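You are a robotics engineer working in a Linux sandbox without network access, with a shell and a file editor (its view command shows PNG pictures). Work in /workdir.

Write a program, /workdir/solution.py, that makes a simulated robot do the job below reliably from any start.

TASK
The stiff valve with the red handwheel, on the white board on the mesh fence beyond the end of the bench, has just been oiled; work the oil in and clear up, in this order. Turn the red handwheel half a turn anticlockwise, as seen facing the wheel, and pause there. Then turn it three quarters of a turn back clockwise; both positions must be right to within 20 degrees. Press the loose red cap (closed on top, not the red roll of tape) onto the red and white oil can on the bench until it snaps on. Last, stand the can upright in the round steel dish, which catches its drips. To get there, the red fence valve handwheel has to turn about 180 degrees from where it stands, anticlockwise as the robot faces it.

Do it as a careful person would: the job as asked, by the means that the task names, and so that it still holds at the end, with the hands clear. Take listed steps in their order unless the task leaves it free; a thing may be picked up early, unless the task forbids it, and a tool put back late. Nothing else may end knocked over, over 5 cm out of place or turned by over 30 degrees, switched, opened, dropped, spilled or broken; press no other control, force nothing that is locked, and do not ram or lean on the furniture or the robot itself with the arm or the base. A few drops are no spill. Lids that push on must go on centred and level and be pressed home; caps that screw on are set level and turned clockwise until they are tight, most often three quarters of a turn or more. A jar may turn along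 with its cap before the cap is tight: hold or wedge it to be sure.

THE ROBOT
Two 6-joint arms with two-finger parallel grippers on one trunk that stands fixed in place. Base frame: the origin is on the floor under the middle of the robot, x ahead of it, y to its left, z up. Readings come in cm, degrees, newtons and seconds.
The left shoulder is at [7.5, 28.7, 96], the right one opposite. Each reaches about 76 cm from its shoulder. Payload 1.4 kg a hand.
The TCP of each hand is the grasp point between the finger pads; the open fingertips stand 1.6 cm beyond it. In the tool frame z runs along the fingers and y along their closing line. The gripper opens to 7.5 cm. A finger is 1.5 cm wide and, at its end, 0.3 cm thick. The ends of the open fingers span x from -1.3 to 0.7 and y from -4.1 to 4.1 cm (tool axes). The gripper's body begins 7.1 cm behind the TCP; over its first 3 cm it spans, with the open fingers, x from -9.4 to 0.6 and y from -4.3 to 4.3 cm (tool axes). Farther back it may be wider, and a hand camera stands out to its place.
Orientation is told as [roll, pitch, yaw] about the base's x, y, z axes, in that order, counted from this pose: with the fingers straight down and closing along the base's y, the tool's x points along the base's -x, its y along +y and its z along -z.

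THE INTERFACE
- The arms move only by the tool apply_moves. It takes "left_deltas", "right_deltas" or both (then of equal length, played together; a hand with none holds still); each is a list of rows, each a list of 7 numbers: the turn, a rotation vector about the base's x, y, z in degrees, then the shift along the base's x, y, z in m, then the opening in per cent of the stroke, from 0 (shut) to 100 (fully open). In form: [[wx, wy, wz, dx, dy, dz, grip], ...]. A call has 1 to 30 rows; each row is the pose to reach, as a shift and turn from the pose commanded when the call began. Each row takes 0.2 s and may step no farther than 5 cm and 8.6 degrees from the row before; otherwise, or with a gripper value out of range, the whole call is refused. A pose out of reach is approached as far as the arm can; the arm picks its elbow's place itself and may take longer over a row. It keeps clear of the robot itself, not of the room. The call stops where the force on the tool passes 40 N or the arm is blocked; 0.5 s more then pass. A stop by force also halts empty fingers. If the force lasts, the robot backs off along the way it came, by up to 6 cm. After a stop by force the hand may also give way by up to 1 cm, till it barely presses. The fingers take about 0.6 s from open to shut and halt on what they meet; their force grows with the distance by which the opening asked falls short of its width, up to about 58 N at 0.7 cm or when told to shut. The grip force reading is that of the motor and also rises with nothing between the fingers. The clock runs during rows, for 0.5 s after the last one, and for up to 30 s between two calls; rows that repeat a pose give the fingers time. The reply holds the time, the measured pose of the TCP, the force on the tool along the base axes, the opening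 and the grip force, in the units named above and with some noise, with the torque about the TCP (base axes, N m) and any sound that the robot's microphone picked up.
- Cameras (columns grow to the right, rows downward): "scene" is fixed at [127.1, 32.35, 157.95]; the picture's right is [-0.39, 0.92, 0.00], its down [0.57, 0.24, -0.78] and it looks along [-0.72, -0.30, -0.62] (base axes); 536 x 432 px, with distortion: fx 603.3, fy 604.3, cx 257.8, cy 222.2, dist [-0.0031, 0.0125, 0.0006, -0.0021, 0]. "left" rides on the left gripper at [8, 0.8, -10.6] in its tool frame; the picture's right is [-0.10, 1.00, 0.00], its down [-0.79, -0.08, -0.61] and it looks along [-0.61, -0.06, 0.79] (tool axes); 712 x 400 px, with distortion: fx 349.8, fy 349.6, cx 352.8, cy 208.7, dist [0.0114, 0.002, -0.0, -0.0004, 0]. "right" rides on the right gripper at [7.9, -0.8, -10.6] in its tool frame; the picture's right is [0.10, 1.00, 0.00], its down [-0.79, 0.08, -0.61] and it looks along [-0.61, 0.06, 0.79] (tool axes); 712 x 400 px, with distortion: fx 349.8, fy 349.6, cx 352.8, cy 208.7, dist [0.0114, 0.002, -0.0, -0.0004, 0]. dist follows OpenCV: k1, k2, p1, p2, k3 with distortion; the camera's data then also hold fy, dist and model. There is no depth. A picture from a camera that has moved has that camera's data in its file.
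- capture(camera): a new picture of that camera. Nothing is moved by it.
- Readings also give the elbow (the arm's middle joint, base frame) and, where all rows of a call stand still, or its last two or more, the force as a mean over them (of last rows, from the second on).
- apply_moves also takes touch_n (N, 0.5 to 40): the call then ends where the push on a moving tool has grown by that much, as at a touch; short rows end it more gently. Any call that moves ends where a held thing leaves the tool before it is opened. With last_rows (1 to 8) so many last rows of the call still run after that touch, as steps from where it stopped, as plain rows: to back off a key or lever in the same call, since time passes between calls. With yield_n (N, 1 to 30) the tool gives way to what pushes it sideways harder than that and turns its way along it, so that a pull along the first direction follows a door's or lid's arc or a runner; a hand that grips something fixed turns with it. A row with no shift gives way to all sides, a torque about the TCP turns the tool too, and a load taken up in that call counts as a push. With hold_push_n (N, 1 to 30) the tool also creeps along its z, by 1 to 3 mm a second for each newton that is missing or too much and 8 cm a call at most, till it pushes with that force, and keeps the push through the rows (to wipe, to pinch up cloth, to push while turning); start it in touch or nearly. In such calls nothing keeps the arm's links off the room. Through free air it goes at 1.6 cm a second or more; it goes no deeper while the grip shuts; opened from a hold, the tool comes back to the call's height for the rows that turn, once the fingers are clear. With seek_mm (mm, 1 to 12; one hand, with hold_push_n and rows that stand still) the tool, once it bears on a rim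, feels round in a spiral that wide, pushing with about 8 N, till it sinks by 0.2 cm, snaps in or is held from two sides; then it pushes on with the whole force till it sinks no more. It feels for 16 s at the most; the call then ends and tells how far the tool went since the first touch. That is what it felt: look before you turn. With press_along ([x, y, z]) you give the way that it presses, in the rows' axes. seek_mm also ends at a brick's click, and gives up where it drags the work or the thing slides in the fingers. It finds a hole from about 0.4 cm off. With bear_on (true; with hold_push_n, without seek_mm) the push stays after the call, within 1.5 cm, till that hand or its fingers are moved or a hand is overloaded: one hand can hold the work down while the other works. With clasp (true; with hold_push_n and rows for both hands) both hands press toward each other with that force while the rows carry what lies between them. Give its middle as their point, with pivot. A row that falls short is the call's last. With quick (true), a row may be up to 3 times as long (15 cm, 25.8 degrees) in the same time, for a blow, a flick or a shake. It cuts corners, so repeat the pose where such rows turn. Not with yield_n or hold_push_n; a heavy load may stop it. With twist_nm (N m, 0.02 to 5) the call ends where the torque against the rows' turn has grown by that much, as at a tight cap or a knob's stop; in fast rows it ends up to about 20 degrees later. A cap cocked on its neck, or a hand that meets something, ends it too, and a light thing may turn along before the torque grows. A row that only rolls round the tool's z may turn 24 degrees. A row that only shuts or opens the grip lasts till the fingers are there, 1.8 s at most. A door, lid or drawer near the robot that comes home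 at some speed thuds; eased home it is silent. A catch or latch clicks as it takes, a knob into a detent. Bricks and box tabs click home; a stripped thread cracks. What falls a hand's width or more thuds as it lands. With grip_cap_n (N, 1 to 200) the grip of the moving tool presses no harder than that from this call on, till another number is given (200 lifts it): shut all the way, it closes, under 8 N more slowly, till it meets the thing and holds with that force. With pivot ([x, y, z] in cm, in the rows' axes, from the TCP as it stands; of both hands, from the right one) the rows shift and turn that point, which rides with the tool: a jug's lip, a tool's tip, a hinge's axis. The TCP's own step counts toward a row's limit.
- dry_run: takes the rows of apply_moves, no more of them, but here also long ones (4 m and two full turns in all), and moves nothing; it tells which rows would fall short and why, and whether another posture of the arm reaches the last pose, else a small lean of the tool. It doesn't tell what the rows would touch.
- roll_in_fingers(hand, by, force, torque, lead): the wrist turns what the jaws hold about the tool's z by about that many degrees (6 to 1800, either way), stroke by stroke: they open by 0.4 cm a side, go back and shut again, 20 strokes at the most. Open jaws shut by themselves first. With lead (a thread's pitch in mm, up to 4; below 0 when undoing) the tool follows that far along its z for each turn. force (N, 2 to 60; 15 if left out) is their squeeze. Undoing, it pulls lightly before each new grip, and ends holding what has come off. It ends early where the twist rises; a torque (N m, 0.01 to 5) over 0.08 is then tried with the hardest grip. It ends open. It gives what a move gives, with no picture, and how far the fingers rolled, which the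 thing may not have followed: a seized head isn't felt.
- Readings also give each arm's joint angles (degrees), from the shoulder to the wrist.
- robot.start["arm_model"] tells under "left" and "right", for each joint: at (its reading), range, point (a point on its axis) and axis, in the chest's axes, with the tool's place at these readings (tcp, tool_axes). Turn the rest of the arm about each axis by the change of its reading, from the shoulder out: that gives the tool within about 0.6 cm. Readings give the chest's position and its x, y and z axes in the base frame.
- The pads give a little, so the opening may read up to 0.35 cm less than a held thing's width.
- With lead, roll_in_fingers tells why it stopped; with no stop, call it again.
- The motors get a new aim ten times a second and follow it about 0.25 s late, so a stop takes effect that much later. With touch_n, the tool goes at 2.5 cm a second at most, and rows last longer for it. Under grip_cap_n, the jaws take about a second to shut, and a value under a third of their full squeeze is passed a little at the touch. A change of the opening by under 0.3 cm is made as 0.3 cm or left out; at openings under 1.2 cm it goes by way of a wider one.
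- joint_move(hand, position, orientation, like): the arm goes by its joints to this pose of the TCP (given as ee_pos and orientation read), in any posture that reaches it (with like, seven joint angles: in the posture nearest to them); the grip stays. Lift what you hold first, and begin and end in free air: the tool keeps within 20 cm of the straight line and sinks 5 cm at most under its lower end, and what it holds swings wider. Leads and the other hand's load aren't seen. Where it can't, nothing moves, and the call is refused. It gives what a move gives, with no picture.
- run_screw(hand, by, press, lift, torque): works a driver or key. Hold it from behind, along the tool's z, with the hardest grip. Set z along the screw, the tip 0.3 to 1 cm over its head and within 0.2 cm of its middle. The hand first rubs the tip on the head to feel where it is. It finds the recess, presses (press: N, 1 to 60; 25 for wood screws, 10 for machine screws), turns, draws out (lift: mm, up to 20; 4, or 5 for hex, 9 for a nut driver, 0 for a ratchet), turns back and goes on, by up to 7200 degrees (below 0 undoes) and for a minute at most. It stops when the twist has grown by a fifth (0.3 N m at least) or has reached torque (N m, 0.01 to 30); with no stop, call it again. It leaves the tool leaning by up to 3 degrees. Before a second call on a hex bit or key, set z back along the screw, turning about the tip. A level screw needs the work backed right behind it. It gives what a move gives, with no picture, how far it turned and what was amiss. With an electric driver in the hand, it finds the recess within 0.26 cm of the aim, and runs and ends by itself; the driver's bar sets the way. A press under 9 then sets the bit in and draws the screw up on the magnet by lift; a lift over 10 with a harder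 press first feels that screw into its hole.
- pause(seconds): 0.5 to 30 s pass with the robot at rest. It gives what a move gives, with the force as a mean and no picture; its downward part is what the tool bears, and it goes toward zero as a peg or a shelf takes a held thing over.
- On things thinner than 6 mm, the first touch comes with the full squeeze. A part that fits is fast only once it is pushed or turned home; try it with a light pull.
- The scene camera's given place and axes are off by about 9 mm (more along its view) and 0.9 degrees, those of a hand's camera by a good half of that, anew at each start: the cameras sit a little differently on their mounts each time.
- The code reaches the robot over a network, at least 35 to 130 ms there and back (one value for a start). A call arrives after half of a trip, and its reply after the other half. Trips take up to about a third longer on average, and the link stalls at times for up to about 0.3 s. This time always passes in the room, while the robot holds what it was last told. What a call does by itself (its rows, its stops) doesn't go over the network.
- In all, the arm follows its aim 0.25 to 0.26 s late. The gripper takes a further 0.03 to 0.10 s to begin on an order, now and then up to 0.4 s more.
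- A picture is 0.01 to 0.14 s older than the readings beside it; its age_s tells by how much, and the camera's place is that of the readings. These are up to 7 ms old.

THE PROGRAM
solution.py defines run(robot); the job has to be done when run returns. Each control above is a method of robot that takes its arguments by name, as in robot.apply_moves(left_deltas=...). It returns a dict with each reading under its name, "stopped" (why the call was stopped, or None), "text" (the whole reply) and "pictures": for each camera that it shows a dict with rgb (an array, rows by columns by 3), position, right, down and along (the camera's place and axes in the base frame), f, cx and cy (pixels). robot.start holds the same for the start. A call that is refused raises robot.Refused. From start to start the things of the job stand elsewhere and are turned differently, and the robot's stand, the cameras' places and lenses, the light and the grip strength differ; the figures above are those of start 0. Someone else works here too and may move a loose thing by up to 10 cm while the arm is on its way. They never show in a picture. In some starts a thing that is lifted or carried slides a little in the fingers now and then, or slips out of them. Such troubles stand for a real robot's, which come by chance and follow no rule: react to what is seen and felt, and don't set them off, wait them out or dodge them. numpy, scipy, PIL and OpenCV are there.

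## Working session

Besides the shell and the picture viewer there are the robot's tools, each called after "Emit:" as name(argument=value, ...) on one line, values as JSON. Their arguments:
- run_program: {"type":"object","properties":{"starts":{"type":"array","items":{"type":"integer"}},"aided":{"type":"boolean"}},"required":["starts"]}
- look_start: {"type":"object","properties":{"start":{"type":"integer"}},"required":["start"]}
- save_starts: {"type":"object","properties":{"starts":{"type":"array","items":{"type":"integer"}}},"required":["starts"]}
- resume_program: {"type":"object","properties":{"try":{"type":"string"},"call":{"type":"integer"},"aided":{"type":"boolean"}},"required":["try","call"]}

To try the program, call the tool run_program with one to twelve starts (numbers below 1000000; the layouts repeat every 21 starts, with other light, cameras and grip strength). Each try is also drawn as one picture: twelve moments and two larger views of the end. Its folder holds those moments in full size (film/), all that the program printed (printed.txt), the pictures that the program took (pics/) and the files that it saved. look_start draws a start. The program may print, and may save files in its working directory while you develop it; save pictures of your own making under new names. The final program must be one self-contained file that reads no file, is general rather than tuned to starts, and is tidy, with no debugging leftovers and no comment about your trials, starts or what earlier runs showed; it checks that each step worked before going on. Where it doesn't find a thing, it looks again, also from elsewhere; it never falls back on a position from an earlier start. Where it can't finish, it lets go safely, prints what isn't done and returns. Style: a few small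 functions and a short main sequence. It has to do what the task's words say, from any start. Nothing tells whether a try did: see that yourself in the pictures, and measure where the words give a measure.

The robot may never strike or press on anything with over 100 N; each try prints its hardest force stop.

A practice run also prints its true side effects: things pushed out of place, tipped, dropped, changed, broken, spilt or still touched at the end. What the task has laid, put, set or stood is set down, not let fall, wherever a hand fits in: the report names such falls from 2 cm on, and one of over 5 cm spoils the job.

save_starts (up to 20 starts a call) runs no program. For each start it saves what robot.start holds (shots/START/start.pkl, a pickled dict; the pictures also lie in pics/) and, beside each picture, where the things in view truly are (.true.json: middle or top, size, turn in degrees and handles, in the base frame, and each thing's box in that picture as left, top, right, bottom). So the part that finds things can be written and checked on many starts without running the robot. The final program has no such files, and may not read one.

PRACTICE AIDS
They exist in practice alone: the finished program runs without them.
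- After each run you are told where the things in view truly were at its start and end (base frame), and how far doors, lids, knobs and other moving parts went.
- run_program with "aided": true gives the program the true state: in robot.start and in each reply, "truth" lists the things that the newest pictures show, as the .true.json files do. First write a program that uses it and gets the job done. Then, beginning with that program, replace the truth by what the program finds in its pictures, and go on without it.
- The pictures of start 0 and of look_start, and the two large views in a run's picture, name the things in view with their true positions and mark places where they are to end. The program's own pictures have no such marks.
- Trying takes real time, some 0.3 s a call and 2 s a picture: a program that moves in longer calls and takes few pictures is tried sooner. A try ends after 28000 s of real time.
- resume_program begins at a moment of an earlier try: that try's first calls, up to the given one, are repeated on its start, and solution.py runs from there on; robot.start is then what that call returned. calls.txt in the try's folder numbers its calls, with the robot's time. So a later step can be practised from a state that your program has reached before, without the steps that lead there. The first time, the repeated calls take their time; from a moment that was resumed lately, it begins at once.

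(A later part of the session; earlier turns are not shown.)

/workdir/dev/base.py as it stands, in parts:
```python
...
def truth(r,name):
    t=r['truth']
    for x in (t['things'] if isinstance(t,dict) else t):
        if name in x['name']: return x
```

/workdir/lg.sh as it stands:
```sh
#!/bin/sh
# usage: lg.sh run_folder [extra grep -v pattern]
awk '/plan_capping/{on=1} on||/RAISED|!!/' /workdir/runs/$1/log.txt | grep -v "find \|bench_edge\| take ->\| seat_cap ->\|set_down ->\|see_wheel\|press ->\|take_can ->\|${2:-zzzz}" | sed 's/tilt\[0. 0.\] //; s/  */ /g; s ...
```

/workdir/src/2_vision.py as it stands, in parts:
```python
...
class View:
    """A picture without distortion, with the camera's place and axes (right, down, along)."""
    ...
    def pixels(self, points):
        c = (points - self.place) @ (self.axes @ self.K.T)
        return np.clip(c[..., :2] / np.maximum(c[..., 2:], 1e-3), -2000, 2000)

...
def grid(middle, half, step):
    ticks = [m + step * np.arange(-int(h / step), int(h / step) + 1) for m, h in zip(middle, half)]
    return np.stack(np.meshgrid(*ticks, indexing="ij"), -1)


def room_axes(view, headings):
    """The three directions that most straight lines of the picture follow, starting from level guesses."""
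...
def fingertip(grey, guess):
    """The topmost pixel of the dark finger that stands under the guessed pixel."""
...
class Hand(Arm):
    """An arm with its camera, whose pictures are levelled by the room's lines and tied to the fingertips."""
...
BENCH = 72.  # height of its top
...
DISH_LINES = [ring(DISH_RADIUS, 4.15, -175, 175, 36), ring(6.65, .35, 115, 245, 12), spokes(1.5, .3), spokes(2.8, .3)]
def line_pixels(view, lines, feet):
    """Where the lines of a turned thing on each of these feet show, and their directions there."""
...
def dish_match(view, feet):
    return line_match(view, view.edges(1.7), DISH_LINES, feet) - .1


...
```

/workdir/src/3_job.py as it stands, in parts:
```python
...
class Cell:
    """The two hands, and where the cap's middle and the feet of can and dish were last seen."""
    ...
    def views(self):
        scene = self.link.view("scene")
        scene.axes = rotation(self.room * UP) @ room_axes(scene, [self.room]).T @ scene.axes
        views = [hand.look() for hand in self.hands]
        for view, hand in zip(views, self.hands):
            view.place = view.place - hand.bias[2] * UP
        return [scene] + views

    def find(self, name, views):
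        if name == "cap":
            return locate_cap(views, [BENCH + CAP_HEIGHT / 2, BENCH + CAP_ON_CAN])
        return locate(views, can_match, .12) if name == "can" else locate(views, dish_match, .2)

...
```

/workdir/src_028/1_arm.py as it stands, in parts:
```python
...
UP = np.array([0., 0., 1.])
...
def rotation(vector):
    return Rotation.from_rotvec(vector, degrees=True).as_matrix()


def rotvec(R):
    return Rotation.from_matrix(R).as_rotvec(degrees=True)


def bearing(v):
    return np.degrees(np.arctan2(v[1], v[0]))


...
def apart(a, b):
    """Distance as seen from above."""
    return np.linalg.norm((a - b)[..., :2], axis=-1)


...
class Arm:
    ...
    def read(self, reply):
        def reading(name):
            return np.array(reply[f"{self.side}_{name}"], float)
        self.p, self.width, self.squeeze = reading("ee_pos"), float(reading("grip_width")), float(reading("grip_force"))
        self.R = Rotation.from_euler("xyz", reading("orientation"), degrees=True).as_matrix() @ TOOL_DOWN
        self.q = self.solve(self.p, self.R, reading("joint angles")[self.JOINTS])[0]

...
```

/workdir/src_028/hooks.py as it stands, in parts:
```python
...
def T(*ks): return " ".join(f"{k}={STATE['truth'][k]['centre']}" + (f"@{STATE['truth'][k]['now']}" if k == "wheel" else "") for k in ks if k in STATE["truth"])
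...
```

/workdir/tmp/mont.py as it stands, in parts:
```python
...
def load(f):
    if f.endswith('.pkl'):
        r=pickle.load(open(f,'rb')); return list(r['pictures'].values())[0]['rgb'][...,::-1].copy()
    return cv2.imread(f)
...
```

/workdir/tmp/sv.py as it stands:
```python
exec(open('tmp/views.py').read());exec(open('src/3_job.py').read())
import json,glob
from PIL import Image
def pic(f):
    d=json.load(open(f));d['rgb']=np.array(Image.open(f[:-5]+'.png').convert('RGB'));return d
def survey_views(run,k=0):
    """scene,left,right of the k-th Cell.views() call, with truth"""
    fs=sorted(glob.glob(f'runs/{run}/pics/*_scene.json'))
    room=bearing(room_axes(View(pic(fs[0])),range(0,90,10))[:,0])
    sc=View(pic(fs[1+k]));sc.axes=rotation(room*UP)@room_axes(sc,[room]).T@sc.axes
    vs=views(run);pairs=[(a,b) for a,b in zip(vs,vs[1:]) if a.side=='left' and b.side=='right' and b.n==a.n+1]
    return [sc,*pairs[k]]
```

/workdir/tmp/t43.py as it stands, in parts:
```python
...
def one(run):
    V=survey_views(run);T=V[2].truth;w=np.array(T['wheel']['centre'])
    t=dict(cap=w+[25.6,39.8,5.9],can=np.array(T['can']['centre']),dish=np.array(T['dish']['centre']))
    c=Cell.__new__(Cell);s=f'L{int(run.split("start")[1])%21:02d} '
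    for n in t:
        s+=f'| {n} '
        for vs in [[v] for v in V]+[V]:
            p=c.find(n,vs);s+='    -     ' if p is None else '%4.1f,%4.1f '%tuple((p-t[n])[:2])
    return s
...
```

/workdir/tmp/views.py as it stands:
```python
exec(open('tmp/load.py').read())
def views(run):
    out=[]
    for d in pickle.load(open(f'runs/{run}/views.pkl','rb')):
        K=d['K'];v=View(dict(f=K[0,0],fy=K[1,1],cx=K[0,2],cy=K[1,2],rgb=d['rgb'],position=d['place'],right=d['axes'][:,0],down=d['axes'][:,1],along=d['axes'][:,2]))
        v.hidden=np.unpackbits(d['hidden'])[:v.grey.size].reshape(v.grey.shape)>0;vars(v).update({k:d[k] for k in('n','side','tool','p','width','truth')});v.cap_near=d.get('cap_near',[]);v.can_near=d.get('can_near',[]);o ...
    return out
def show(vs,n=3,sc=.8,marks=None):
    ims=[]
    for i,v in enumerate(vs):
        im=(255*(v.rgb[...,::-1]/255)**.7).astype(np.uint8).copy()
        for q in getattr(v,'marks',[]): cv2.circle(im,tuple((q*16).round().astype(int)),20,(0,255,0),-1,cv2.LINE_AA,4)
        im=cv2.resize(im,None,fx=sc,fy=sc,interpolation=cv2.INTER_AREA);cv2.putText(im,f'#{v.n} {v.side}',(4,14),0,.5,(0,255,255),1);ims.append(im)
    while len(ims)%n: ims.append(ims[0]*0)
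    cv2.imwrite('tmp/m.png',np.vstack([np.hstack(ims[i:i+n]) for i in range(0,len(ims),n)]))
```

View /workdir/tmp/m.png

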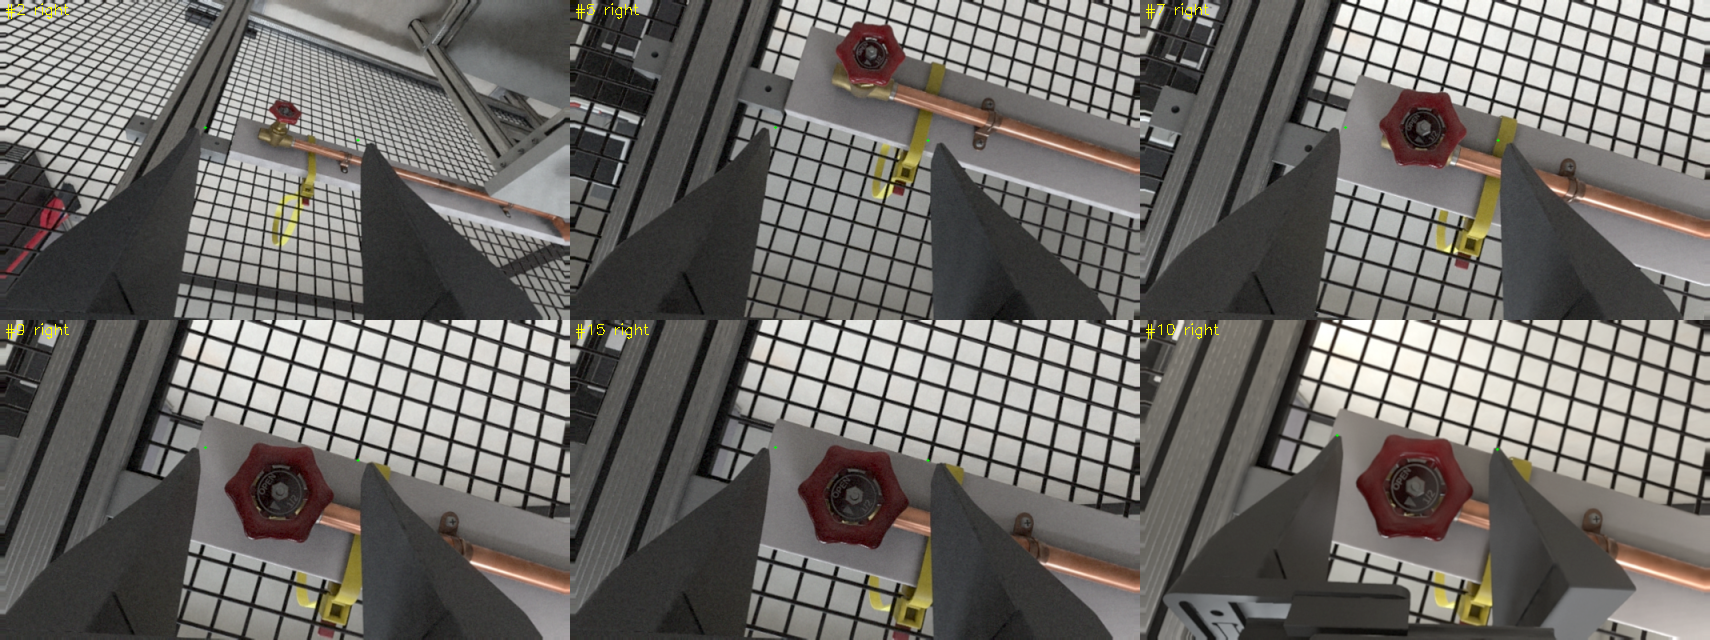

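```bash
cd /workdir; ls shots | wc -l; cat > tmp/t47.py <<'E'
exec(open('tmp/sv.py').read())
from multiprocessing import Pool
def one(run):
    out=[]
    for side in ('left','right'):
        fs=sorted(glob.glob(f'runs/{run}/pics/*_{side}.json'))[:4]
        st=pickle.load(open('shots/0/start.pkl','rb'))
        vs=[v for v in views(run) if v.side==side][:3]
        if len(vs)<3: continue
        P=[View(pic(f)) for f in fs]
        # given camera in tool frame
        v=vs[0];raw=P[1]
        Rread=raw.axes@v.axes.T@v.tool
        tips=v.p+Hand.TIPS@Rread.T;s=f'{run} {side[0]} given {(v.p-raw.place)@raw.axes}'
        for k in (2,3,4):
            seen=[fingertip(np.max([p.grey for p in P[:k]],0),g) for g in raw.pixels(tips)]
            fit=least_squares(lambda sh:(raw.pixels(tips+sh)-seen).ravel(),np.zeros(3))
            s+=f' | {fit.x@raw.axes} r{np.abs(fit.fun).max():.1f}'
        out.append(s)
    return '\n'.join(out)
runs=[r.split('/')[1] for pat in sys.argv[1:] for r in sorted(glob.glob(f'runs/{pat}*/views.pkl'))]
with Pool(2) as P: print('\n'.join(P.map(one,runs)))
E
python tmp/t47.py 029 027 026 | sed 's/  */ /g'
```

```text
40
029_start63 l given [-0.13 -0.12 13.2 ] | [-0.02 0.31 -0.9 ] r0.0 | [-0.03 0.31 -0.91] r0.0 | [-0.03 0.31 -0.91] r0.0
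029_start63 r given [ 0.04 -0.27 13.33] | [-0.31 0.18 0.85] r0.5 | [-0.31 0.18 0.85] r0.5 | [-0.32 0.18 0.83] r0.5
029_start64 l given [ 0.03 -0.14 13.21] | [-0.36 -0.21 0.62] r1.4 | [-0.35 -0.19 0.6 ] r0.9 | [-0.35 -0.19 0.6 ] r0.9
029_start64 r given [ 0.09 -0.23 13.4 ] | [ 0.05 0.14 -0.74] r1.3 | [ 0.05 0.14 -0.74] r1.3 | [ 0.05 0.14 -0.74] r1.3
029_start65 l given [ 0.07 -0.06 13.34] | [-0.09 -0.26 -0.68] r0.6 | [-0.1 -0.26 -0.7 ] r0.6 | [-0.1 -0.26 -0.7 ] r0.6
029_start65 r given [-0.05 -0.2 13.38] | [-0.45 0.28 -1.41] r0.1 | [-0.46 0.28 -1.4 ] r0.1 | [-0.46 0.27 -1.4 ] r0.1
029_start66 r given [-0. -0.24 13.41] | [-0. 0.31 -2.01] r0.4 | [ 0.01 0.31 -1.97] r0.5 | [ 0.01 0.31 -1.98] r0.5
029_start67 l given [ 0.08 -0.12 13.25] | [-0.08 -0.19 -1.02] r1.0 | [-0.08 -0.19 -1.02] r1.0 | [-0.08 -0.19 -1.04] r1.0
029_start67 r given [ 0.01 -0.26 13.38] | [-0.25 -0.47 -0.7 ] r0.7 | [-0.26 -0.48 -0.66] r0.7 | [-0.26 -0.48 -0.66] r0.7
029_start68 l given [ 0. -0.17 13.17] | [ 0.22 -0.51 -0.22] r0.4 | [ 0.22 -0.5 -0.23] r0.4 | [ 0.22 -0.51 -0.22] r0.4
029_start68 r given [ 0.07 -0.23 13.38] | [-0.24 0.26 -0.77] r0.5 | [-0.24 0.24 -0.76] r0.0 | [-0.24 0.24 -0.76] r0.0
029_start70 l given [ 0. -0.04 13.35] | [ 0.27 -0.49 -0.29] r0.3 | [ 0.26 -0.5 -0.26] r0.3 | [ 0.26 -0.5 -0.26] r0.3
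029_start70 r given [-0.09 -0.23 13.37] | [ 0.1 0.27 -0.64] r0.8 | [ 0.1 0.27 -0.6 ] r0.7 | [ 0.05 0.25 -0.41] r0.6
029_start71 l given [ 0.1 -0.05 13.33] | [ 0.01 -0.57 -0.09] r0.2 | [ 0.01 -0.57 -0.09] r0.2 | [ 0.01 -0.57 -0.09] r0.2
029_start71 r given [-0.05 -0.22 13.4 ] | [-0.63 0.16 -1.37] r0.1 | [-0.6 0.15 -1.28] r0.2 | [-0.6 0.13 -1.28] r0.3
029_start72 l given [ 0.09 -0.12 13.26] | [ 0.45 -0.21 -0.88] r0.2 | [ 0.45 -0.21 -0.88] r0.2 | [ 0.45 -0.21 -0.88] r0.2
029_start72 r given [-0.04 -0.21 13.39] | [-0.34 -0.01 -0.32] r0.3 | [-0.34 -0.01 -0.31] r0.3 | [-0.34 -0.01 -0.3 ] r0.2
029_start73 l given [ 0.04 -0.04 13.37] | [ 0.44 -0.29 0.77] r1.0 | [ 0.44 -0.26 0.74] r1.5 | [ 0.44 -0.26 0.74] r1.5
029_start73 r given [-0.05 -0.25 13.35] | [ 0.16 -0.08 -1.04] r0.4 | [ 0.15 -0.08 -1.02] r0.4 | [ 0.15 -0.08 -1.02] r0.4
029_start90 l given [ 0. -0.17 13.15] | [-0.14 -0.07 -0.62] r0.1 | [-0.14 -0.08 -0.58] r0.1 | [-0.14 -0.08 -0.58] r0.1
029_start90 r given [ 0.08 -0.24 13.35] | [0. 0.31 0.46] r0.6 | [0. 0.31 0.46] r0.6 | [0. 0.31 0.46] r0.6
027_start53 l given [ 0.06 -0.06 13.36] | [ 0.09 -0.45 0.55] r0.6 | [ 0.09 -0.45 0.55] r0.6 | [ 0.09 -0.45 0.56] r0.6
027_start53 r given [-0.11 -0.29 13.39] | [-0.77 -0.04 1.16] r0.9 | [-0.38 0.14 -0.06] r0.5 | [-0.39 0.14 -0.05] r0.5
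027_start54 l given [-0.1 0.09 13.4 ] | [ 0.98 -0.99 0.21] r2.1 | [ 0.81 -0.83 -0.31] r0.4 | [ 0.81 -0.83 -0.3 ] r0.4
027_start54 r given [-0.05 -0.33 13.33] | [ 0.51 0.28 -0.23] r0.3 | [ 0.5 0.28 -0.19] r0.3 | [ 0.5 0.28 -0.19] r0.3
027_start55 l given [ 0.06 -0.09 13.34] | [-0.22 0.23 0.02] r0.4 | [-0.22 0.22 0.03] r0.4 | [-0.22 0.23 0.02] r0.4
027_start55 r given [-0.07 -0.27 13.37] | [ 0.52 0.62 -0.15] r0.5 | [ 0.52 0.64 -0.14] r0.0 | [ 0.52 0.64 -0.15] r0.0
027_start56 l given [ 0.06 -0.01 13.34] | [-0.23 -0.6 0.02] r0.7 | [-0.23 -0.6 0.02] r0.7 | [-0.23 -0.6 0.02] r0.7
027_start56 r given [-0.02 -0.29 13.36] | [ 0.28 -0.05 0.17] r0.4 | [ 0.28 -0.05 0.17] r0.4 | [ 0.28 -0.05 0.14] r0.5
027_start57 l given [-0. -0.19 13.18] | [ 0.23 -0.11 1.18] r0.0 | [ 0.24 -0.11 1.17] r0.0 | [ 0.23 -0.11 1.15] r0.0
027_start57 r given [ 0.11 -0.27 13.37] | [-0.16 0.57 -0.03] r0.8 | [-0.16 0.57 -0.04] r0.8 | [-0.17 0.57 -0. ] r0.8
027_start58 l given [-0.1 -0.15 13.27] | [-0. -0.27 0.13] r0.0 | [-0. -0.27 0.13] r0.0 | [-0. -0.29 0.14] r0.6
027_start58 r given [ 0.08 -0.27 13.32] | [-0.52 0.03 -1.19] r0.5 | [-0.53 0.01 -1.15] r0.0 | [-0.53 0.01 -1.15] r0.0
027_start59 l given [-0.14 -0.08 13.2 ] | [-0.23 -0.36 -0.13] r0.5 | [-0.23 -0.36 -0.13] r0.5 | [-0.23 -0.36 -0.14] r0.4
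027_start59 r given [ 0.1 -0.27 13.35] | [-0.38 0.17 -0.8 ] r1.0 | [-0.38 0.17 -0.8 ] r1.0 | [-0.38 0.15 -0.8 ] r0.5
027_start60 l given [-0.08 -0.17 13.18] | [ 0.06 0.52 -0.72] r0.7 | [ 0.06 0.52 -0.72] r0.7 | [ 0.06 0.52 -0.72] r0.7
027_start60 r given [ 0.08 -0.26 13.39] | [-0.46 0.61 -0.75] r1.2 | [-0.46 0.64 -0.7 ] r0.2 | [-0.46 0.62 -0.72] r0.7
027_start61 l given [ 0.07 -0.25 13.21] | [-0.08 0.75 1.14] r0.4 | [-0.08 0.75 1.14] r0.4 | [-0.08 0.73 1.16] r0.9
027_start61 r given [ 0.03 -0.16 13.45] | [-0.07 -0.63 0.77] r0.6 | [-0.06 -0.62 0.83] r0.0 | [-0.06 -0.62 0.83] r0.0
027_start62 l given [ 0.06 -0.12 13.15] | [ 0.2 -0.57 0.17] r0.2 | [ 0.2 -0.57 0.17] r0.2 | [ 0.2 -0.57 0.17] r0.2
027_start62 r given [ 0.06 -0.23 13.42] | [-0.87 0.21 0.97] r0.6 | [-0.87 0.21 0.97] r0.6 | [-0.87 0.21 0.96] r0.6
027_start69 l given [-0.12 -0.09 13.3 ] | [ 0.12 0.26 -0.57] r0.3 | [ 0.12 0.26 -0.57] r0.3 | [ 0.12 0.26 -0.57] r0.3
027_start69 r given [ 0.04 -0.32 13.31] | [ 0.24 0.29 -0.51] r0.3 | [ 0.24 0.29 -0.51] r0.3 | [ 0.24 0.29 -0.51] r0.3
026_start42 l given [ 0.09 -0.14 13.32] | [ 0.22 -0.56 -0.92] r0.1 | [ 0.22 -0.56 -0.92] r0.1 | [ 0.22 -0.56 -0.92] r0.1
026_start42 r given [-0.07 -0.25 13.39] | [-0.28 -0.09 0.45] r0.7 | [-0.28 -0.09 0.45] r0.7 | [-0.28 -0.08 0.43] r0.7
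026_start43 l given [ 0.02 -0.08 13.35] | [0.24 0.04 0.36] r0.4 | [0.25 0.02 0.38] r0.1 | [0.25 0.02 0.36] r0.1
026_start43 r given [-0.03 -0.28 13.35] | [-0.22 0.12 -0.55] r1.1 | [-0.12 0.15 -0.83] r0.9 | [-0.12 0.16 -0.79] r0.4
026_start44 l given [-0.01 -0.03 13.33] | [0.17 0.25 0.19] r0.3 | [0.18 0.25 0.2 ] r0.4 | [0.18 0.25 0.2 ] r0.4
026_start44 r given [-0.03 -0.33 13.33] | [-0.5 -0.13 0.03] r0.3 | [-0.5 -0.13 0.03] r0.3 | [-0.5 -0.13 0.02] r0.3
026_start45 l given [-0.12 -0.05 13.29] | [ 0.16 -0.29 0.28] r0.4 | [ 0.16 -0.29 0.28] r0.4 | [ 0.16 -0.29 0.28] r0.4
026_start45 r given [ 0.05 -0.29 13.29] | [-0.16 -0.39 0.07] r0.2 | [-0.16 -0.39 0.07] r0.2 | [-0.17 -0.39 0.08] r0.2
026_start46 l given [ 0.08 -0.15 13.17] | [0.3 0.22 1.21] r0.1 | [0.3 0.22 1.21] r0.1 | [0.3 0.22 1.21] r0.1
026_start46 r given [ 0.06 -0.22 13.42] | [ 0.03 -0. 0.76] r0.5 | [ 0.04 -0. 0.75] r0.5 | [ 0.04 -0. 0.75] r0.5
026_start47 l given [ 0.05 -0.21 13.21] | [ 0.01 -0.23 0.4 ] r0.1 | [ 0.01 -0.23 0.38] r0.0 | [-0. -0.21 0.34] r0.5
026_start47 r given [ 0.01 -0.2 13.43] | [ 0.33 0.2 -0.42] r0.5 | [ 0.33 0.2 -0.39] r0.5 | [ 0.33 0.2 -0.41] r0.5
026_start48 l given [ 0.04 -0.18 13.19] | [-0.05 -0.2 0.51] r1.1 | [-0.05 -0.2 0.52] r1.1 | [-0.04 -0.2 0.53] r1.1
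026_start48 r given [-0. -0.25 13.43] | [-0.06 -0.11 -0.77] r1.6 | [-0.06 -0.11 -0.75] r1.6 | [-0.06 -0.11 -0.75] r1.6
026_start49 l given [ 0.13 -0.13 13.25] | [ 0. 0.16 -0.64] r0.6 | [ 0. 0.16 -0.64] r0.6 | [ 0. 0.16 -0.64] r0.6
026_start49 r given [-0.07 -0.28 13.44] | [0.07 0.33 0.01] r0.3 | [ 0.06 0.35 -0.02] r0.8 | [0.01 0.29 0.17] r1.7
026_start50 l given [ 0.08 -0.15 13.29] | [ 0.03 0.43 -0.88] r0.5 | [ 0.03 0.43 -0.88] r0.5 | [ 0.03 0.43 -0.88] r0.5
026_start50 r given [-0.04 -0.2 13.38] | [ 0.42 -0.07 0.64] r0.9 | [ 0.42 -0.07 0.63] r0.9 | [ 0.42 -0.09 0.64] r0.4
026_start51 l given [ 0.13 -0.08 13.33] | [-0.17 -0.23 0.05] r0.4 | [-0.17 -0.23 0.05] r0.4 | [-0.17 -0.23 0.05] r0.4
026_start51 r given [-0.06 -0.27 13.41] | [-0.05 -0.42 -1.19] r0.6 | [-0.06 -0.45 -1.16] r0.1 | [-0.06 -0.45 -1.16] r0.1
026_start52 l given [-0.05 -0.19 13.16] | [ 0.1 -0.4 -0.13] r0.0 | [ 0.1 -0.4 -0.13] r0.0 | [ 0.1 -0.4 -0.14] r0.0
026_start52 r given [ 0.03 -0.21 13.39] | [-0.1 -0.05 -0.48] r0.2 | [-0.1 -0.06 -0.47] r0.2 | [-0.1 -0.06 -0.47] r0.2
```

```bash
cd /workdir; grep "find dish\|find cap\|take ->\|carry_can\|cap_near" runs/029_start71/log.txt | sed 's/tilt\[0. 0.\] //; s/  */ /g; s/-> None //' | cut -c1-170; echo; ./lg.sh 029_start90 | head -30
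```

```text
 169.5 #124 find cap -> [69.92 12.16 74.3 ] | can=[63.3, 24.8, 80.1] dish=[57.1, 37.6, 74.1]
 169.5 #124 find dish -> [57.51 37.37 72. ] | can=[63.3, 24.8, 80.1] dish=[57.1, 37.6, 74.1]
 178.2 #128 find cap -> [70.34 12.98 74.3 ] | cap=[70.0, 12.0, 74.3] can=[63.3, 24.8, 80.1] dish=[57.1, 37.6, 74.1]
 183.2 #131 cap_near -> Cap([70.78 12. 74.1 ] m0.96) | cap=[70.0, 12.0, 74.3]
 188.7 #135 take | l p[70.53 12.13 74.53] w6.44 push0 | cap=[70.0, 11.8, 74.3] can=[63.3, 24.8, 80.1]
 192.4 #138 cap_near -> Cap([66.45 12.86 92.61] tilt[ 2.18 -0.37] m0.96) | cap=[66.1, 12.9, 92.5]
 198.1 #145 cap_near -> Cap([55.76 26.12 94.79] tilt[0.17 0.05] m0.78) | cap=[55.3, 26.0, 94.8]
 202.6 #150 cap_near -> Cap([64.02 24.71 89.72] tilt[ 0.01 -0.01] m0.83) | cap=[63.7, 24.8, 89.7]
 228.8 #179 find cap -> [63.52 24.66 87.3 ] | cap=[63.3, 24.8, 87.3] can=[63.3, 24.8, 80.1] dish=[57.1, 37.6, 74.1]
 228.8 #179 find dish -> [57.56 37.36 72. ] | cap=[63.3, 24.8, 87.3] can=[63.3, 24.8, 80.1] dish=[57.1, 37.6, 74.1]
 240.2 #186 cap_near -> Cap([63.89 24.79 87.23] m0.97) | cap=[63.3, 24.8, 87.3]
 248.0 #192 take | l p[63.65 24.9 83.31] w6.48 push0 | cap=[63.3, 24.7, 87.3] can=[63.3, 24.7, 80.1]
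 250.2 #196 carry_can | can=[63.1, 24.7, 82.5] dish=[57.1, 37.6, 74.1]
 250.2 #199 find dish -> [55.2 35.91 72. ] | cap=[63.2, 24.7, 89.7] can=[63.1, 24.7, 82.5] dish=[57.1, 37.6, 74.1]
 252.1 #201 carry_can | can=[63.1, 24.7, 82.5] dish=[57.1, 37.6, 74.1]
 252.1 #204 find dish -> [55.18 35.84 72. ] | cap=[63.3, 24.7, 89.7] can=[63.1, 24.7, 82.5] dish=[57.1, 37.6, 74.1]
 254.2 #206 carry_can | can=[63.1, 25.4, 85.9] dish=[57.1, 37.6, 74.1]
 254.2 #209 find dish -> [55.46 35.49 72. ] | cap=[63.0, 25.4, 93.1] can=[63.1, 25.4, 85.9] dish=[57.1, 37.6, 74.1]
 257.2 #211 carry_can | can=[54.9, 36.0, 85.6] dish=[57.1, 37.6, 74.1]
 257.2 #214 find dish -> [55.36 35.8 72. ] | cap=[55.0, 36.0, 92.8] can=[54.9, 36.0, 85.6] dish=[57.1, 37.6, 74.1]
 260.2 #217 carry_can | can=[55.0, 35.9, 82.7] dish=[57.1, 37.6, 74.1]
 281.3 #241 find cap -> [56.74 35.37 87.3 ] | cap=[54.8, 36.1, 88.7] can=[54.8, 36.1, 81.5] dish=[57.1, 37.6, 74.1]
 281.3 #241 find dish -> [56.32 36.24 72. ] | cap=[54.8, 36.1, 88.7] can=[54.8, 36.1, 81.5] dish=[57.1, 37.6, 74.1]

 162.0 #121 plan_capping -> (left, Grasp(h-9 dip47 z0.4), [63.79 31.57 72. ]) | 
 173.3 #128 can_near -> [61.28 15.9 71.47] | can=[60.5, 15.8, 80.1]
 185.3 #139 grip | l p[61.02 15.87 82.84] w6.5 push0 | cap=[66.5, 8.5, 74.3] can=[60.6, 16.1, 80.1]
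 185.3 #139 can_seat -> [36.11 3.03 0. ] | can=[60.6, 16.1, 80.1]
 186.7 #140 can_seat -> [32.33 0. 0. ] | can=[59.3, 16.4, 80.1]
 186.7 #140 carry_can RAISED Failed('the can has slid in the fingers')
 188.0 !! stopped in row 1 (left hand): the held thing left the tool; the commanded pose is now the 
 188.0 #141 withdraw RAISED Failed('stopped in row 1 (left hand): the held thing left the tool; the commanded pose is now the measured one')
 189.9 !! stopped in row 4 (left hand): the held thing left the tool; the commanded pose is now the 
 191.7 #143 grip | l p[59.12 21.81 90.51] w7.45 push0 | cap=[66.5, 8.5, 74.3] can=[56.8, 19.1, 80.1]
 194.0 #145 withdraw | l p[55.59 22.34 94.71] w7.45 push0 | cap=[66.5, 8.5, 74.3] can=[56.8, 19.1, 80.1]
 202.4 #155 plan_capping -> (left, Grasp(h11 dip38 z0.4), None) | 
 215.7 #162 cap_near -> Cap([67.13 8.51 74.05] m0.96) | cap=[66.5, 8.5, 74.3]
 223.9 #169 grip | l p[67.06 8.39 74.62] w6.38 push0 | cap=[66.6, 8.5, 74.3] can=[56.8, 19.1, 80.1]
 227.7 #172 cap_near -> Cap([62.93 7.92 92.02] tilt[ 2.13 -1.16] m0.93) | cap=[62.5, 8.1, 92.1]
 233.7 #179 cap_near -> Cap([47.05 21.02 94.24] tilt[ 0.41 -0.08] m0.92) | cap=[46.4, 21.0, 94.7]
 233.7 #179 can_near -> [57.71 19.15 71.34] | can=[56.8, 19.1, 80.1]
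 238.4 #184 cap_near -> Cap([57.9 19.13 89.29] tilt[-0.4 0.19] m0.98) | cap=[57.3, 19.2, 89.8]
 238.4 #184 can_near | can=[56.8, 19.1, 80.1]
 247.4 #195 bear_down | l p[57.87 19.02 87.21] w6.38 push5 | cap=[57.2, 19.1, 87.4] can=[57.2, 19.1, 80.1]
 251.7 !! heard: snap
 251.7 #200 bear_down | l p[57.65 19.06 86.98] w6.38 push11 | cap=[57.1, 19.1, 87.3] can=[57.1, 19.1, 80.1]
 254.4 #202 grip | l p[57.79 18.99 87.21] w7.48 push0 | cap=[57.1, 19.1, 87.3] can=[57.1, 19.1, 80.1]
 257.2 #204 withdraw | l p[52.88 20.07 93.84] w7.48 push0 | cap=[57.1, 19.1, 87.3] can=[57.1, 19.1, 80.1]
 276.4 #221 cap_near -> Cap([58.13 19.04 86.62] m0.95) | cap=[57.1, 19.1, 87.3]
 283.4 #226 grip | l p[57.93 18.99 82.65] w6.47 push0 | cap=[57.2, 19.2, 87.3] can=[57.2, 19.2, 80.1]
 283.4 #227 can_seat -> [35.94 2.95 3.27] | can=[57.2, 19.2, 80.1]
 286.6 #231 can_seat -> [35.94 3.01 3.27] | can=[57.0, 19.3, 85.3]
 286.6 #231 carry_can | can=[57.0, 19.3, 85.3] dish=[48.5, 25.9, 74.1]
 290.3 #237 can_seat -> [35.94 2.94 2.73] | can=[48.8, 25.8, 85.6]
```

```bash
cd /workdir; awk '$1>=136 && $1<=146' runs/029_start90/moves.txt | cut -c1-200; cat > tmp/t48.py <<'E'
exec(open('tmp/sv.py').read())
from multiprocessing import Pool
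def one(run):
    n=len(glob.glob(f'runs/{run}/pics/*_scene.json'))-1;c=Cell.__new__(Cell);out=[run]
    for k in range(n):
        V=survey_views(run,k);T=V[2].truth;t=np.array(T['dish']['centre']);s=f'  #{V[1].n} can {T["can"]["centre"]}'
        for vs in [[v] for v in V]+[V]:
            p=c.find('dish',vs);s+='     -     ' if p is None else ' %4.1f,%4.1f '%tuple((p-t)[:2])
        out.append(s)
    return '\n'.join(out)
with Pool(2) as P: print('\n'.join(P.map(one,sys.argv[1:])))
E
python tmp/t48.py 029_start71 029_start64 029_start70
```

```text
136 181.4 l 1 [60.91, 15.9, 82.62] e82 w 7.5 g 0.1 F [-6.  2.  0.] push 0.0 cap=[66.5, 8.5, 74.3] can=[60.5, 15.8, 80.1]
137 182.2 l 1 [60.88, 15.95, 82.61] e82 w 7.5 g 0.1 F [-4.  1.  0.] push 0.0 cap=[66.5, 8.5, 74.3] can=[60.5, 15.8, 80.1]
138 182.9 l 1 [61.0, 15.97, 82.79] e82 w 7.5 g 0.1 F [-6.  1.  0.] push 0.0 cap=[66.5, 8.5, 74.3] can=[60.5, 15.8, 80.1]
139 185.3 l 7 [61.02, 15.87, 82.84] e82 w 6.5 g 45.4 F [-4.  2. -1.] push 0.0 cap=[66.5, 8.5, 74.3] can=[60.6, 16.1, 80.1]
140 186.7 l 3 [61.17, 15.73, 85.68] e78 w 5.82 g 0.0 F [ 6. -2. -4.] push -2.5 cap=[66.5, 8.5, 74.3] can=[59.3, 16.4, 80.1]
141 188.0 l 1 [61.8, 15.53, 86.37] e78 w 1.15 g 22.8 F [-2.  1.  1.] push 0.0 cap=[66.5, 8.5, 74.3] can=[59.3, 16.4, 80.1] stopped in row 1 (left hand): the held thing left the tool; the commanded pos
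142 189.9 l 16 [59.12, 21.8, 90.51] e81 w 0.0 g 24.8 F [-0. -0.  0.] push 0.0 cap=[66.5, 8.5, 74.3] can=[56.8, 19.1, 80.1] stopped in row 4 (left hand): the held thing left the tool; the commanded pos
143 191.7 l 4 [59.12, 21.81, 90.51] e81 w 7.45 g 0.1 F [0. 0. 0.] push 0.0 cap=[66.5, 8.5, 74.3] can=[56.8, 19.1, 80.1]
144 193.2 l 5 [55.63, 22.37, 94.69] e86 w 7.45 g 0.0 F [6. 0. 0.] push 0.0 cap=[66.5, 8.5, 74.3] can=[56.8, 19.1, 80.1]
145 194.0 l 1 [55.59, 22.34, 94.71] e86 w 7.45 g 0.1 F [ 5. -1. -0.] push 0.0 cap=[66.5, 8.5, 74.3] can=[56.8, 19.1, 80.1]
146 196.8 l 11 [30.38, 38.03, 104.25] e101 w 7.45 g 0.0 F [4. 0. 2.] push 0.0 cap=[66.5, 8.5, 74.3] can=[56.8, 19.1, 80.1]
029_start71
  #118 can [63.3, 24.8, 80.1]     -       0.9,-0.6      -       0.7,-0.5 
  #123 can [63.3, 24.8, 80.1]     -          -          -       0.4, 0.1 
  #127 can [63.3, 24.8, 80.1]     -          -          -      -1.9,-1.6 
  #141 can [63.3, 24.8, 80.1]     -          -          -      -1.9,-1.7 
  #173 can [63.3, 24.8, 80.1]     -          -          -       1.0,-0.5 
  #178 can [63.3, 24.8, 80.1]     -          -          -          -     
  #182 can [63.3, 24.8, 80.1]     -          -          -      -1.7,-2.2 
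  #198 can [63.1, 24.7, 82.5]     -          -          -      -1.9,-1.7 
  #203 can [63.1, 24.7, 82.5]     -          -          -      -1.9,-1.8 
  #208 can [63.1, 25.4, 85.9]     -          -          -      -1.6,-2.1 
  #213 can [54.9, 36.0, 85.6]     -          -          -      -1.7,-1.8 
  #235 can [54.8, 36.1, 81.5]     -          -          -          -     
  #240 can [54.8, 36.1, 81.5]     -          -          -      -1.9,-1.6 
029_start64
  #118 can [64.4, 31.3, 80.1]  1.2,-0.7   1.2, 0.3      -       0.7, 0.1 
  #123 can [64.4, 31.3, 80.1]  0.2,-0.7   0.2,-0.7      -       0.0,-0.5 
  #127 can [64.4, 31.3, 80.1]  1.2,-0.7      -       0.2, 1.8  -0.1,-0.0 
  #142 can [64.4, 31.3, 80.1]     -          -          -      -0.1, 0.3 
  #175 can [64.3, 31.4, 80.1]  1.2,-0.7   1.2, 0.3      -       0.6, 0.1 
  #180 can [64.3, 31.4, 80.1]  1.2,-0.7   0.2,-0.2      -       0.1,-0.2 
  #184 can [64.3, 31.4, 80.1]  1.2,-0.7      -          -      -0.1,-0.0 
  #201 can [64.0, 31.3, 82.5]     -          -          -          -     
  #206 can [60.4, 31.7, 82.8]     -          -          -       0.3, 1.6 
  #212 can [59.0, 32.0, 85.6]     -          -          -      -0.1, 0.5 
  #217 can [45.9, 33.5, 85.5]     -          -          -      -0.2, 0.3 
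  #238 can [46.3, 33.5, 81.5]     -          -          -          -     
  #243 can [46.3, 33.5, 81.5]     -          -          -       0.2,-0.0 
029_start70
  #118 can [60.7, 22.6, 80.1]     -          -          -      -0.3,-0.6 
  #123 can [60.7, 22.6, 80.1]     -       0.3, 0.7      -       0.1, 0.6 
  #127 can [60.7, 22.6, 80.1] -0.7,-0.3      -          -       0.0, 0.7 
  #143 can [60.7, 22.6, 80.1]     -          -          -       0.3, 1.0 
  #174 can [60.7, 22.7, 80.1] -0.7,-0.3      -          -      -0.4,-1.0 
  #179 can [60.7, 22.7, 80.1] -0.7,-0.3      -          -       0.0, 0.5 
  #183 can [60.7, 22.7, 80.1] -0.7,-0.3      -          -      -0.0, 0.6 
  #198 can [60.5, 22.8, 82.7] -0.2,-0.3      -          -       0.2, 0.5 
  #204 can [58.3, 25.7, 85.6]     -          -          -       0.0, 0.7 
  #209 can [50.6, 36.2, 85.6]     -          -          -       0.1, 1.0 
  #231 can [50.7, 36.4, 81.5]     -          -          -          -     
  #236 can [50.7, 36.4, 81.5]     -          -          -          -     
```

```bash
cd /workdir; cat > tmp/t49.py <<'E'
exec(open('tmp/sv.py').read())
run=sys.argv[1];out=[]
for k in map(int,sys.argv[2:]):
    V=survey_views(run,k);t=np.array(V[2].truth['dish']['centre'])*[1,1,0]+72*UP
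    V[0].n=V[1].n;V[0].side='scene'
    for v in V:
        feet=grid([56,20,BENCH],[28,42,0],.5)[:,:,0].reshape(-1,3);m=dish_match(v,feet)+.1
        near=apart(feet,t)<4;b=feet[near][m[near].argmax()];far=apart(feet,t)>7
        print(v.n,v.side,(b-t)[:2],'%.2f'%m[near].max(),'rival %.2f'%m[far].max(),feet[far][m[far].argmax()][:2])
        v.marks=list(line_pixels(v,DISH_LINES,b[None])[0][0])
        if v.side=='scene':
            v.rgb=cv2.copyMakeBorder(v.rgb[16:416],0,0,0,712-v.rgb.shape[1],0);v.marks=[q-[0,16] for q in v.marks]
        out.append(v)
show(out)
E
python tmp/t49.py 029_start71 0 1 7
```

```text
118 scene [ 0.9 -3.6] 0.01 rival 0.24 [80.  10.5]
118 left [ 0.9 -0.6] 0.30 rival 0.19 [80. -3.]
119 right [0.9 1.9] 0.19 rival 0.29 [28.5 59. ]
123 scene [-1.6  1.4] 0.23 rival 0.27 [50.5 40. ]
123 left [-0.1 -0.6] 0.32 rival 0.20 [66. 14.]
124 right [1.4 2.4] 0.26 rival 0.20 [63.  47.5]
198 scene [-0.1 -0.6] 0.21 rival 0.25 [ 50.5 -13.5]
198 left [-3.6 -1.6] 0.00 rival 0.23 [83.5  0.5]
199 right [-2.1 -3.1] 0.25 rival 0.19 [28.5 61. ]
```

View /workdir/tmp/m.png

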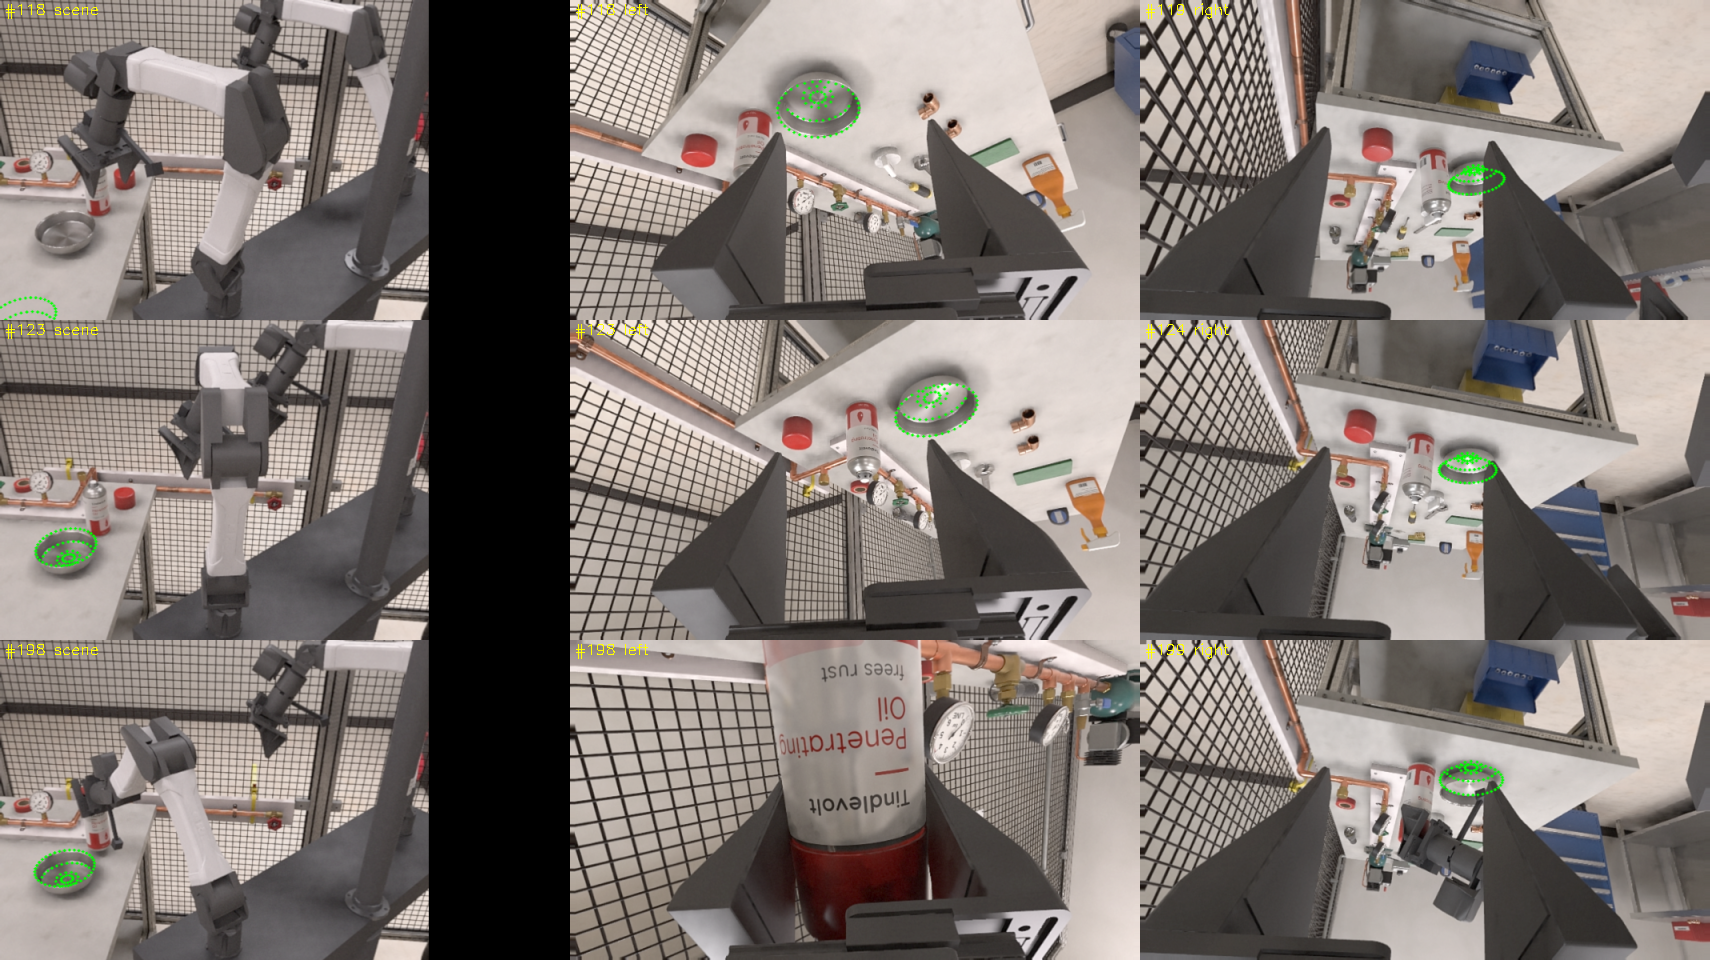

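```bash
cd /workdir; cat > tmp/t50.py <<'E'
import glob,re,numpy as np
for f in sorted(glob.glob('runs/0[12]*/moves.txt')):
    last={};hand={}
    for l in open(f):
        m=re.match(r'(\d+) (\S+) (\w) \d+ \[(.*?)\]',l)
        if not m: continue
        p=np.array(eval(m[4]));prev=hand.get(m[3],p);hand[m[3]]=p
        for k,v in re.findall(r'(cap|can)=\[(.*?)\]',l):
            v=np.array(eval(v))
            if k in last and np.linalg.norm(v-last[k][0])>1 and not last[k][1]: print(f[5:-10],m[1],m[2],k,last[k][0],v)
            near=(k in last and last[k][1]) or np.linalg.norm((p-v)[:2])<5 and p[2]<92
            last[k]=(v,near)
E
python tmp/t50.py | head -20; cat > tmp/t51.py <<'E'
exec(open('tmp/sv.py').read())
for run in [r.split('/')[1] for pat in sys.argv[1:] for r in sorted(glob.glob(f'runs/{pat}*/views.pkl'))]:
    fs=sorted(glob.glob(f'runs/{run}/pics/*_scene.json'))
    room=bearing(room_axes(View(pic(fs[0])),range(0,90,10))[:,0])
    print(run,'%.1f'%room,*[np.round(rotvec(rotation(room*UP)@room_axes(View(pic(f)),[room]).T),1) for f in fs[:5]])
E
python tmp/t51.py 029 | sed 's/  */ /g'
```

```text
020_start38 105 136.5 can [66.  12.5 80.1] [66.9 13.1 80.1]
020_start38 106 138.8 can [66.9 13.1 80.1] [68.4 -0.3 86.5]
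020_start38 107 141.2 can [68.4 -0.3 86.5] [73.4  1.8 80.1]
026_start48 146 194.2 cap [66.5  8.5 74.3] [70.   5.7 74.3]
029_start63 43.6 [-1.1 0.5 -0. ] [-1. 0.3 0. ] [-1. 0.1 0.1] [-1.2 0.8 -0.1] [-1.3 0.7 -0. ]
029_start64 45.1 [ 0.4 -0.8 0. ] [ 0.4 -1. 0.1] [ 0.3 -0.6 -0. ] [ 0.4 -1. 0. ] [ 0.4 -1. -0. ]
029_start65 44.6 [-0.4 0.3 0. ] [-0.3 0.4 -0. ] [-0.4 0.4 -0.1] [-0.2 0.4 -0. ] [-0.3 0.6 -0.1]
029_start66 44.3 [-0. 0.6 0. ]
029_start67 44.8 [0.1 0.4 0. ] [0.4 0.3 0.3] [0.3 0.3 0.1] [0.2 0.4 0.2] [0.4 0.3 0.2]
029_start68 45.1 [-0.5 -0.3 -0. ] [-0.4 -0.5 0.1] [-0.6 -0.2 0.1] [-0.7 -0.1 -0. ] [-0.2 -0.6 0.2]
029_start70 44.6 [ 0.7 0.2 -0. ] [0.6 0.3 0. ] [0.6 0.2 0.1] [ 0.6 0.2 -0.1] [0.8 0.2 0.2]
029_start71 44.3 [0.2 1.2 0. ] [-9.7 -5.4 -3.4] [0.4 1.1 0.4] [-0.4 0.7 0.1] [-0.3 0.7 -0.1]
029_start72 45.0 [0.2 0.3 0. ] [-0.2 0.2 -0.3] [-0. 0.2 -0.2] [-0.2 0.3 -0.5] [-0.2 0.3 -0.4]
029_start73 46.5 [-0.4 0.5 0. ] [-0.4 0.4 0. ] [-0.3 0.4 0. ] [-0.3 0.4 0.1] [-0.4 0.4 0.1]
029_start90 45.9 [-0.1 -0. -0. ] [ 0.1 -0.1 0.1] [-0.2 0.1 -0. ] [-0. 0. 0.2] [ 0. -0.1 0. ]
```

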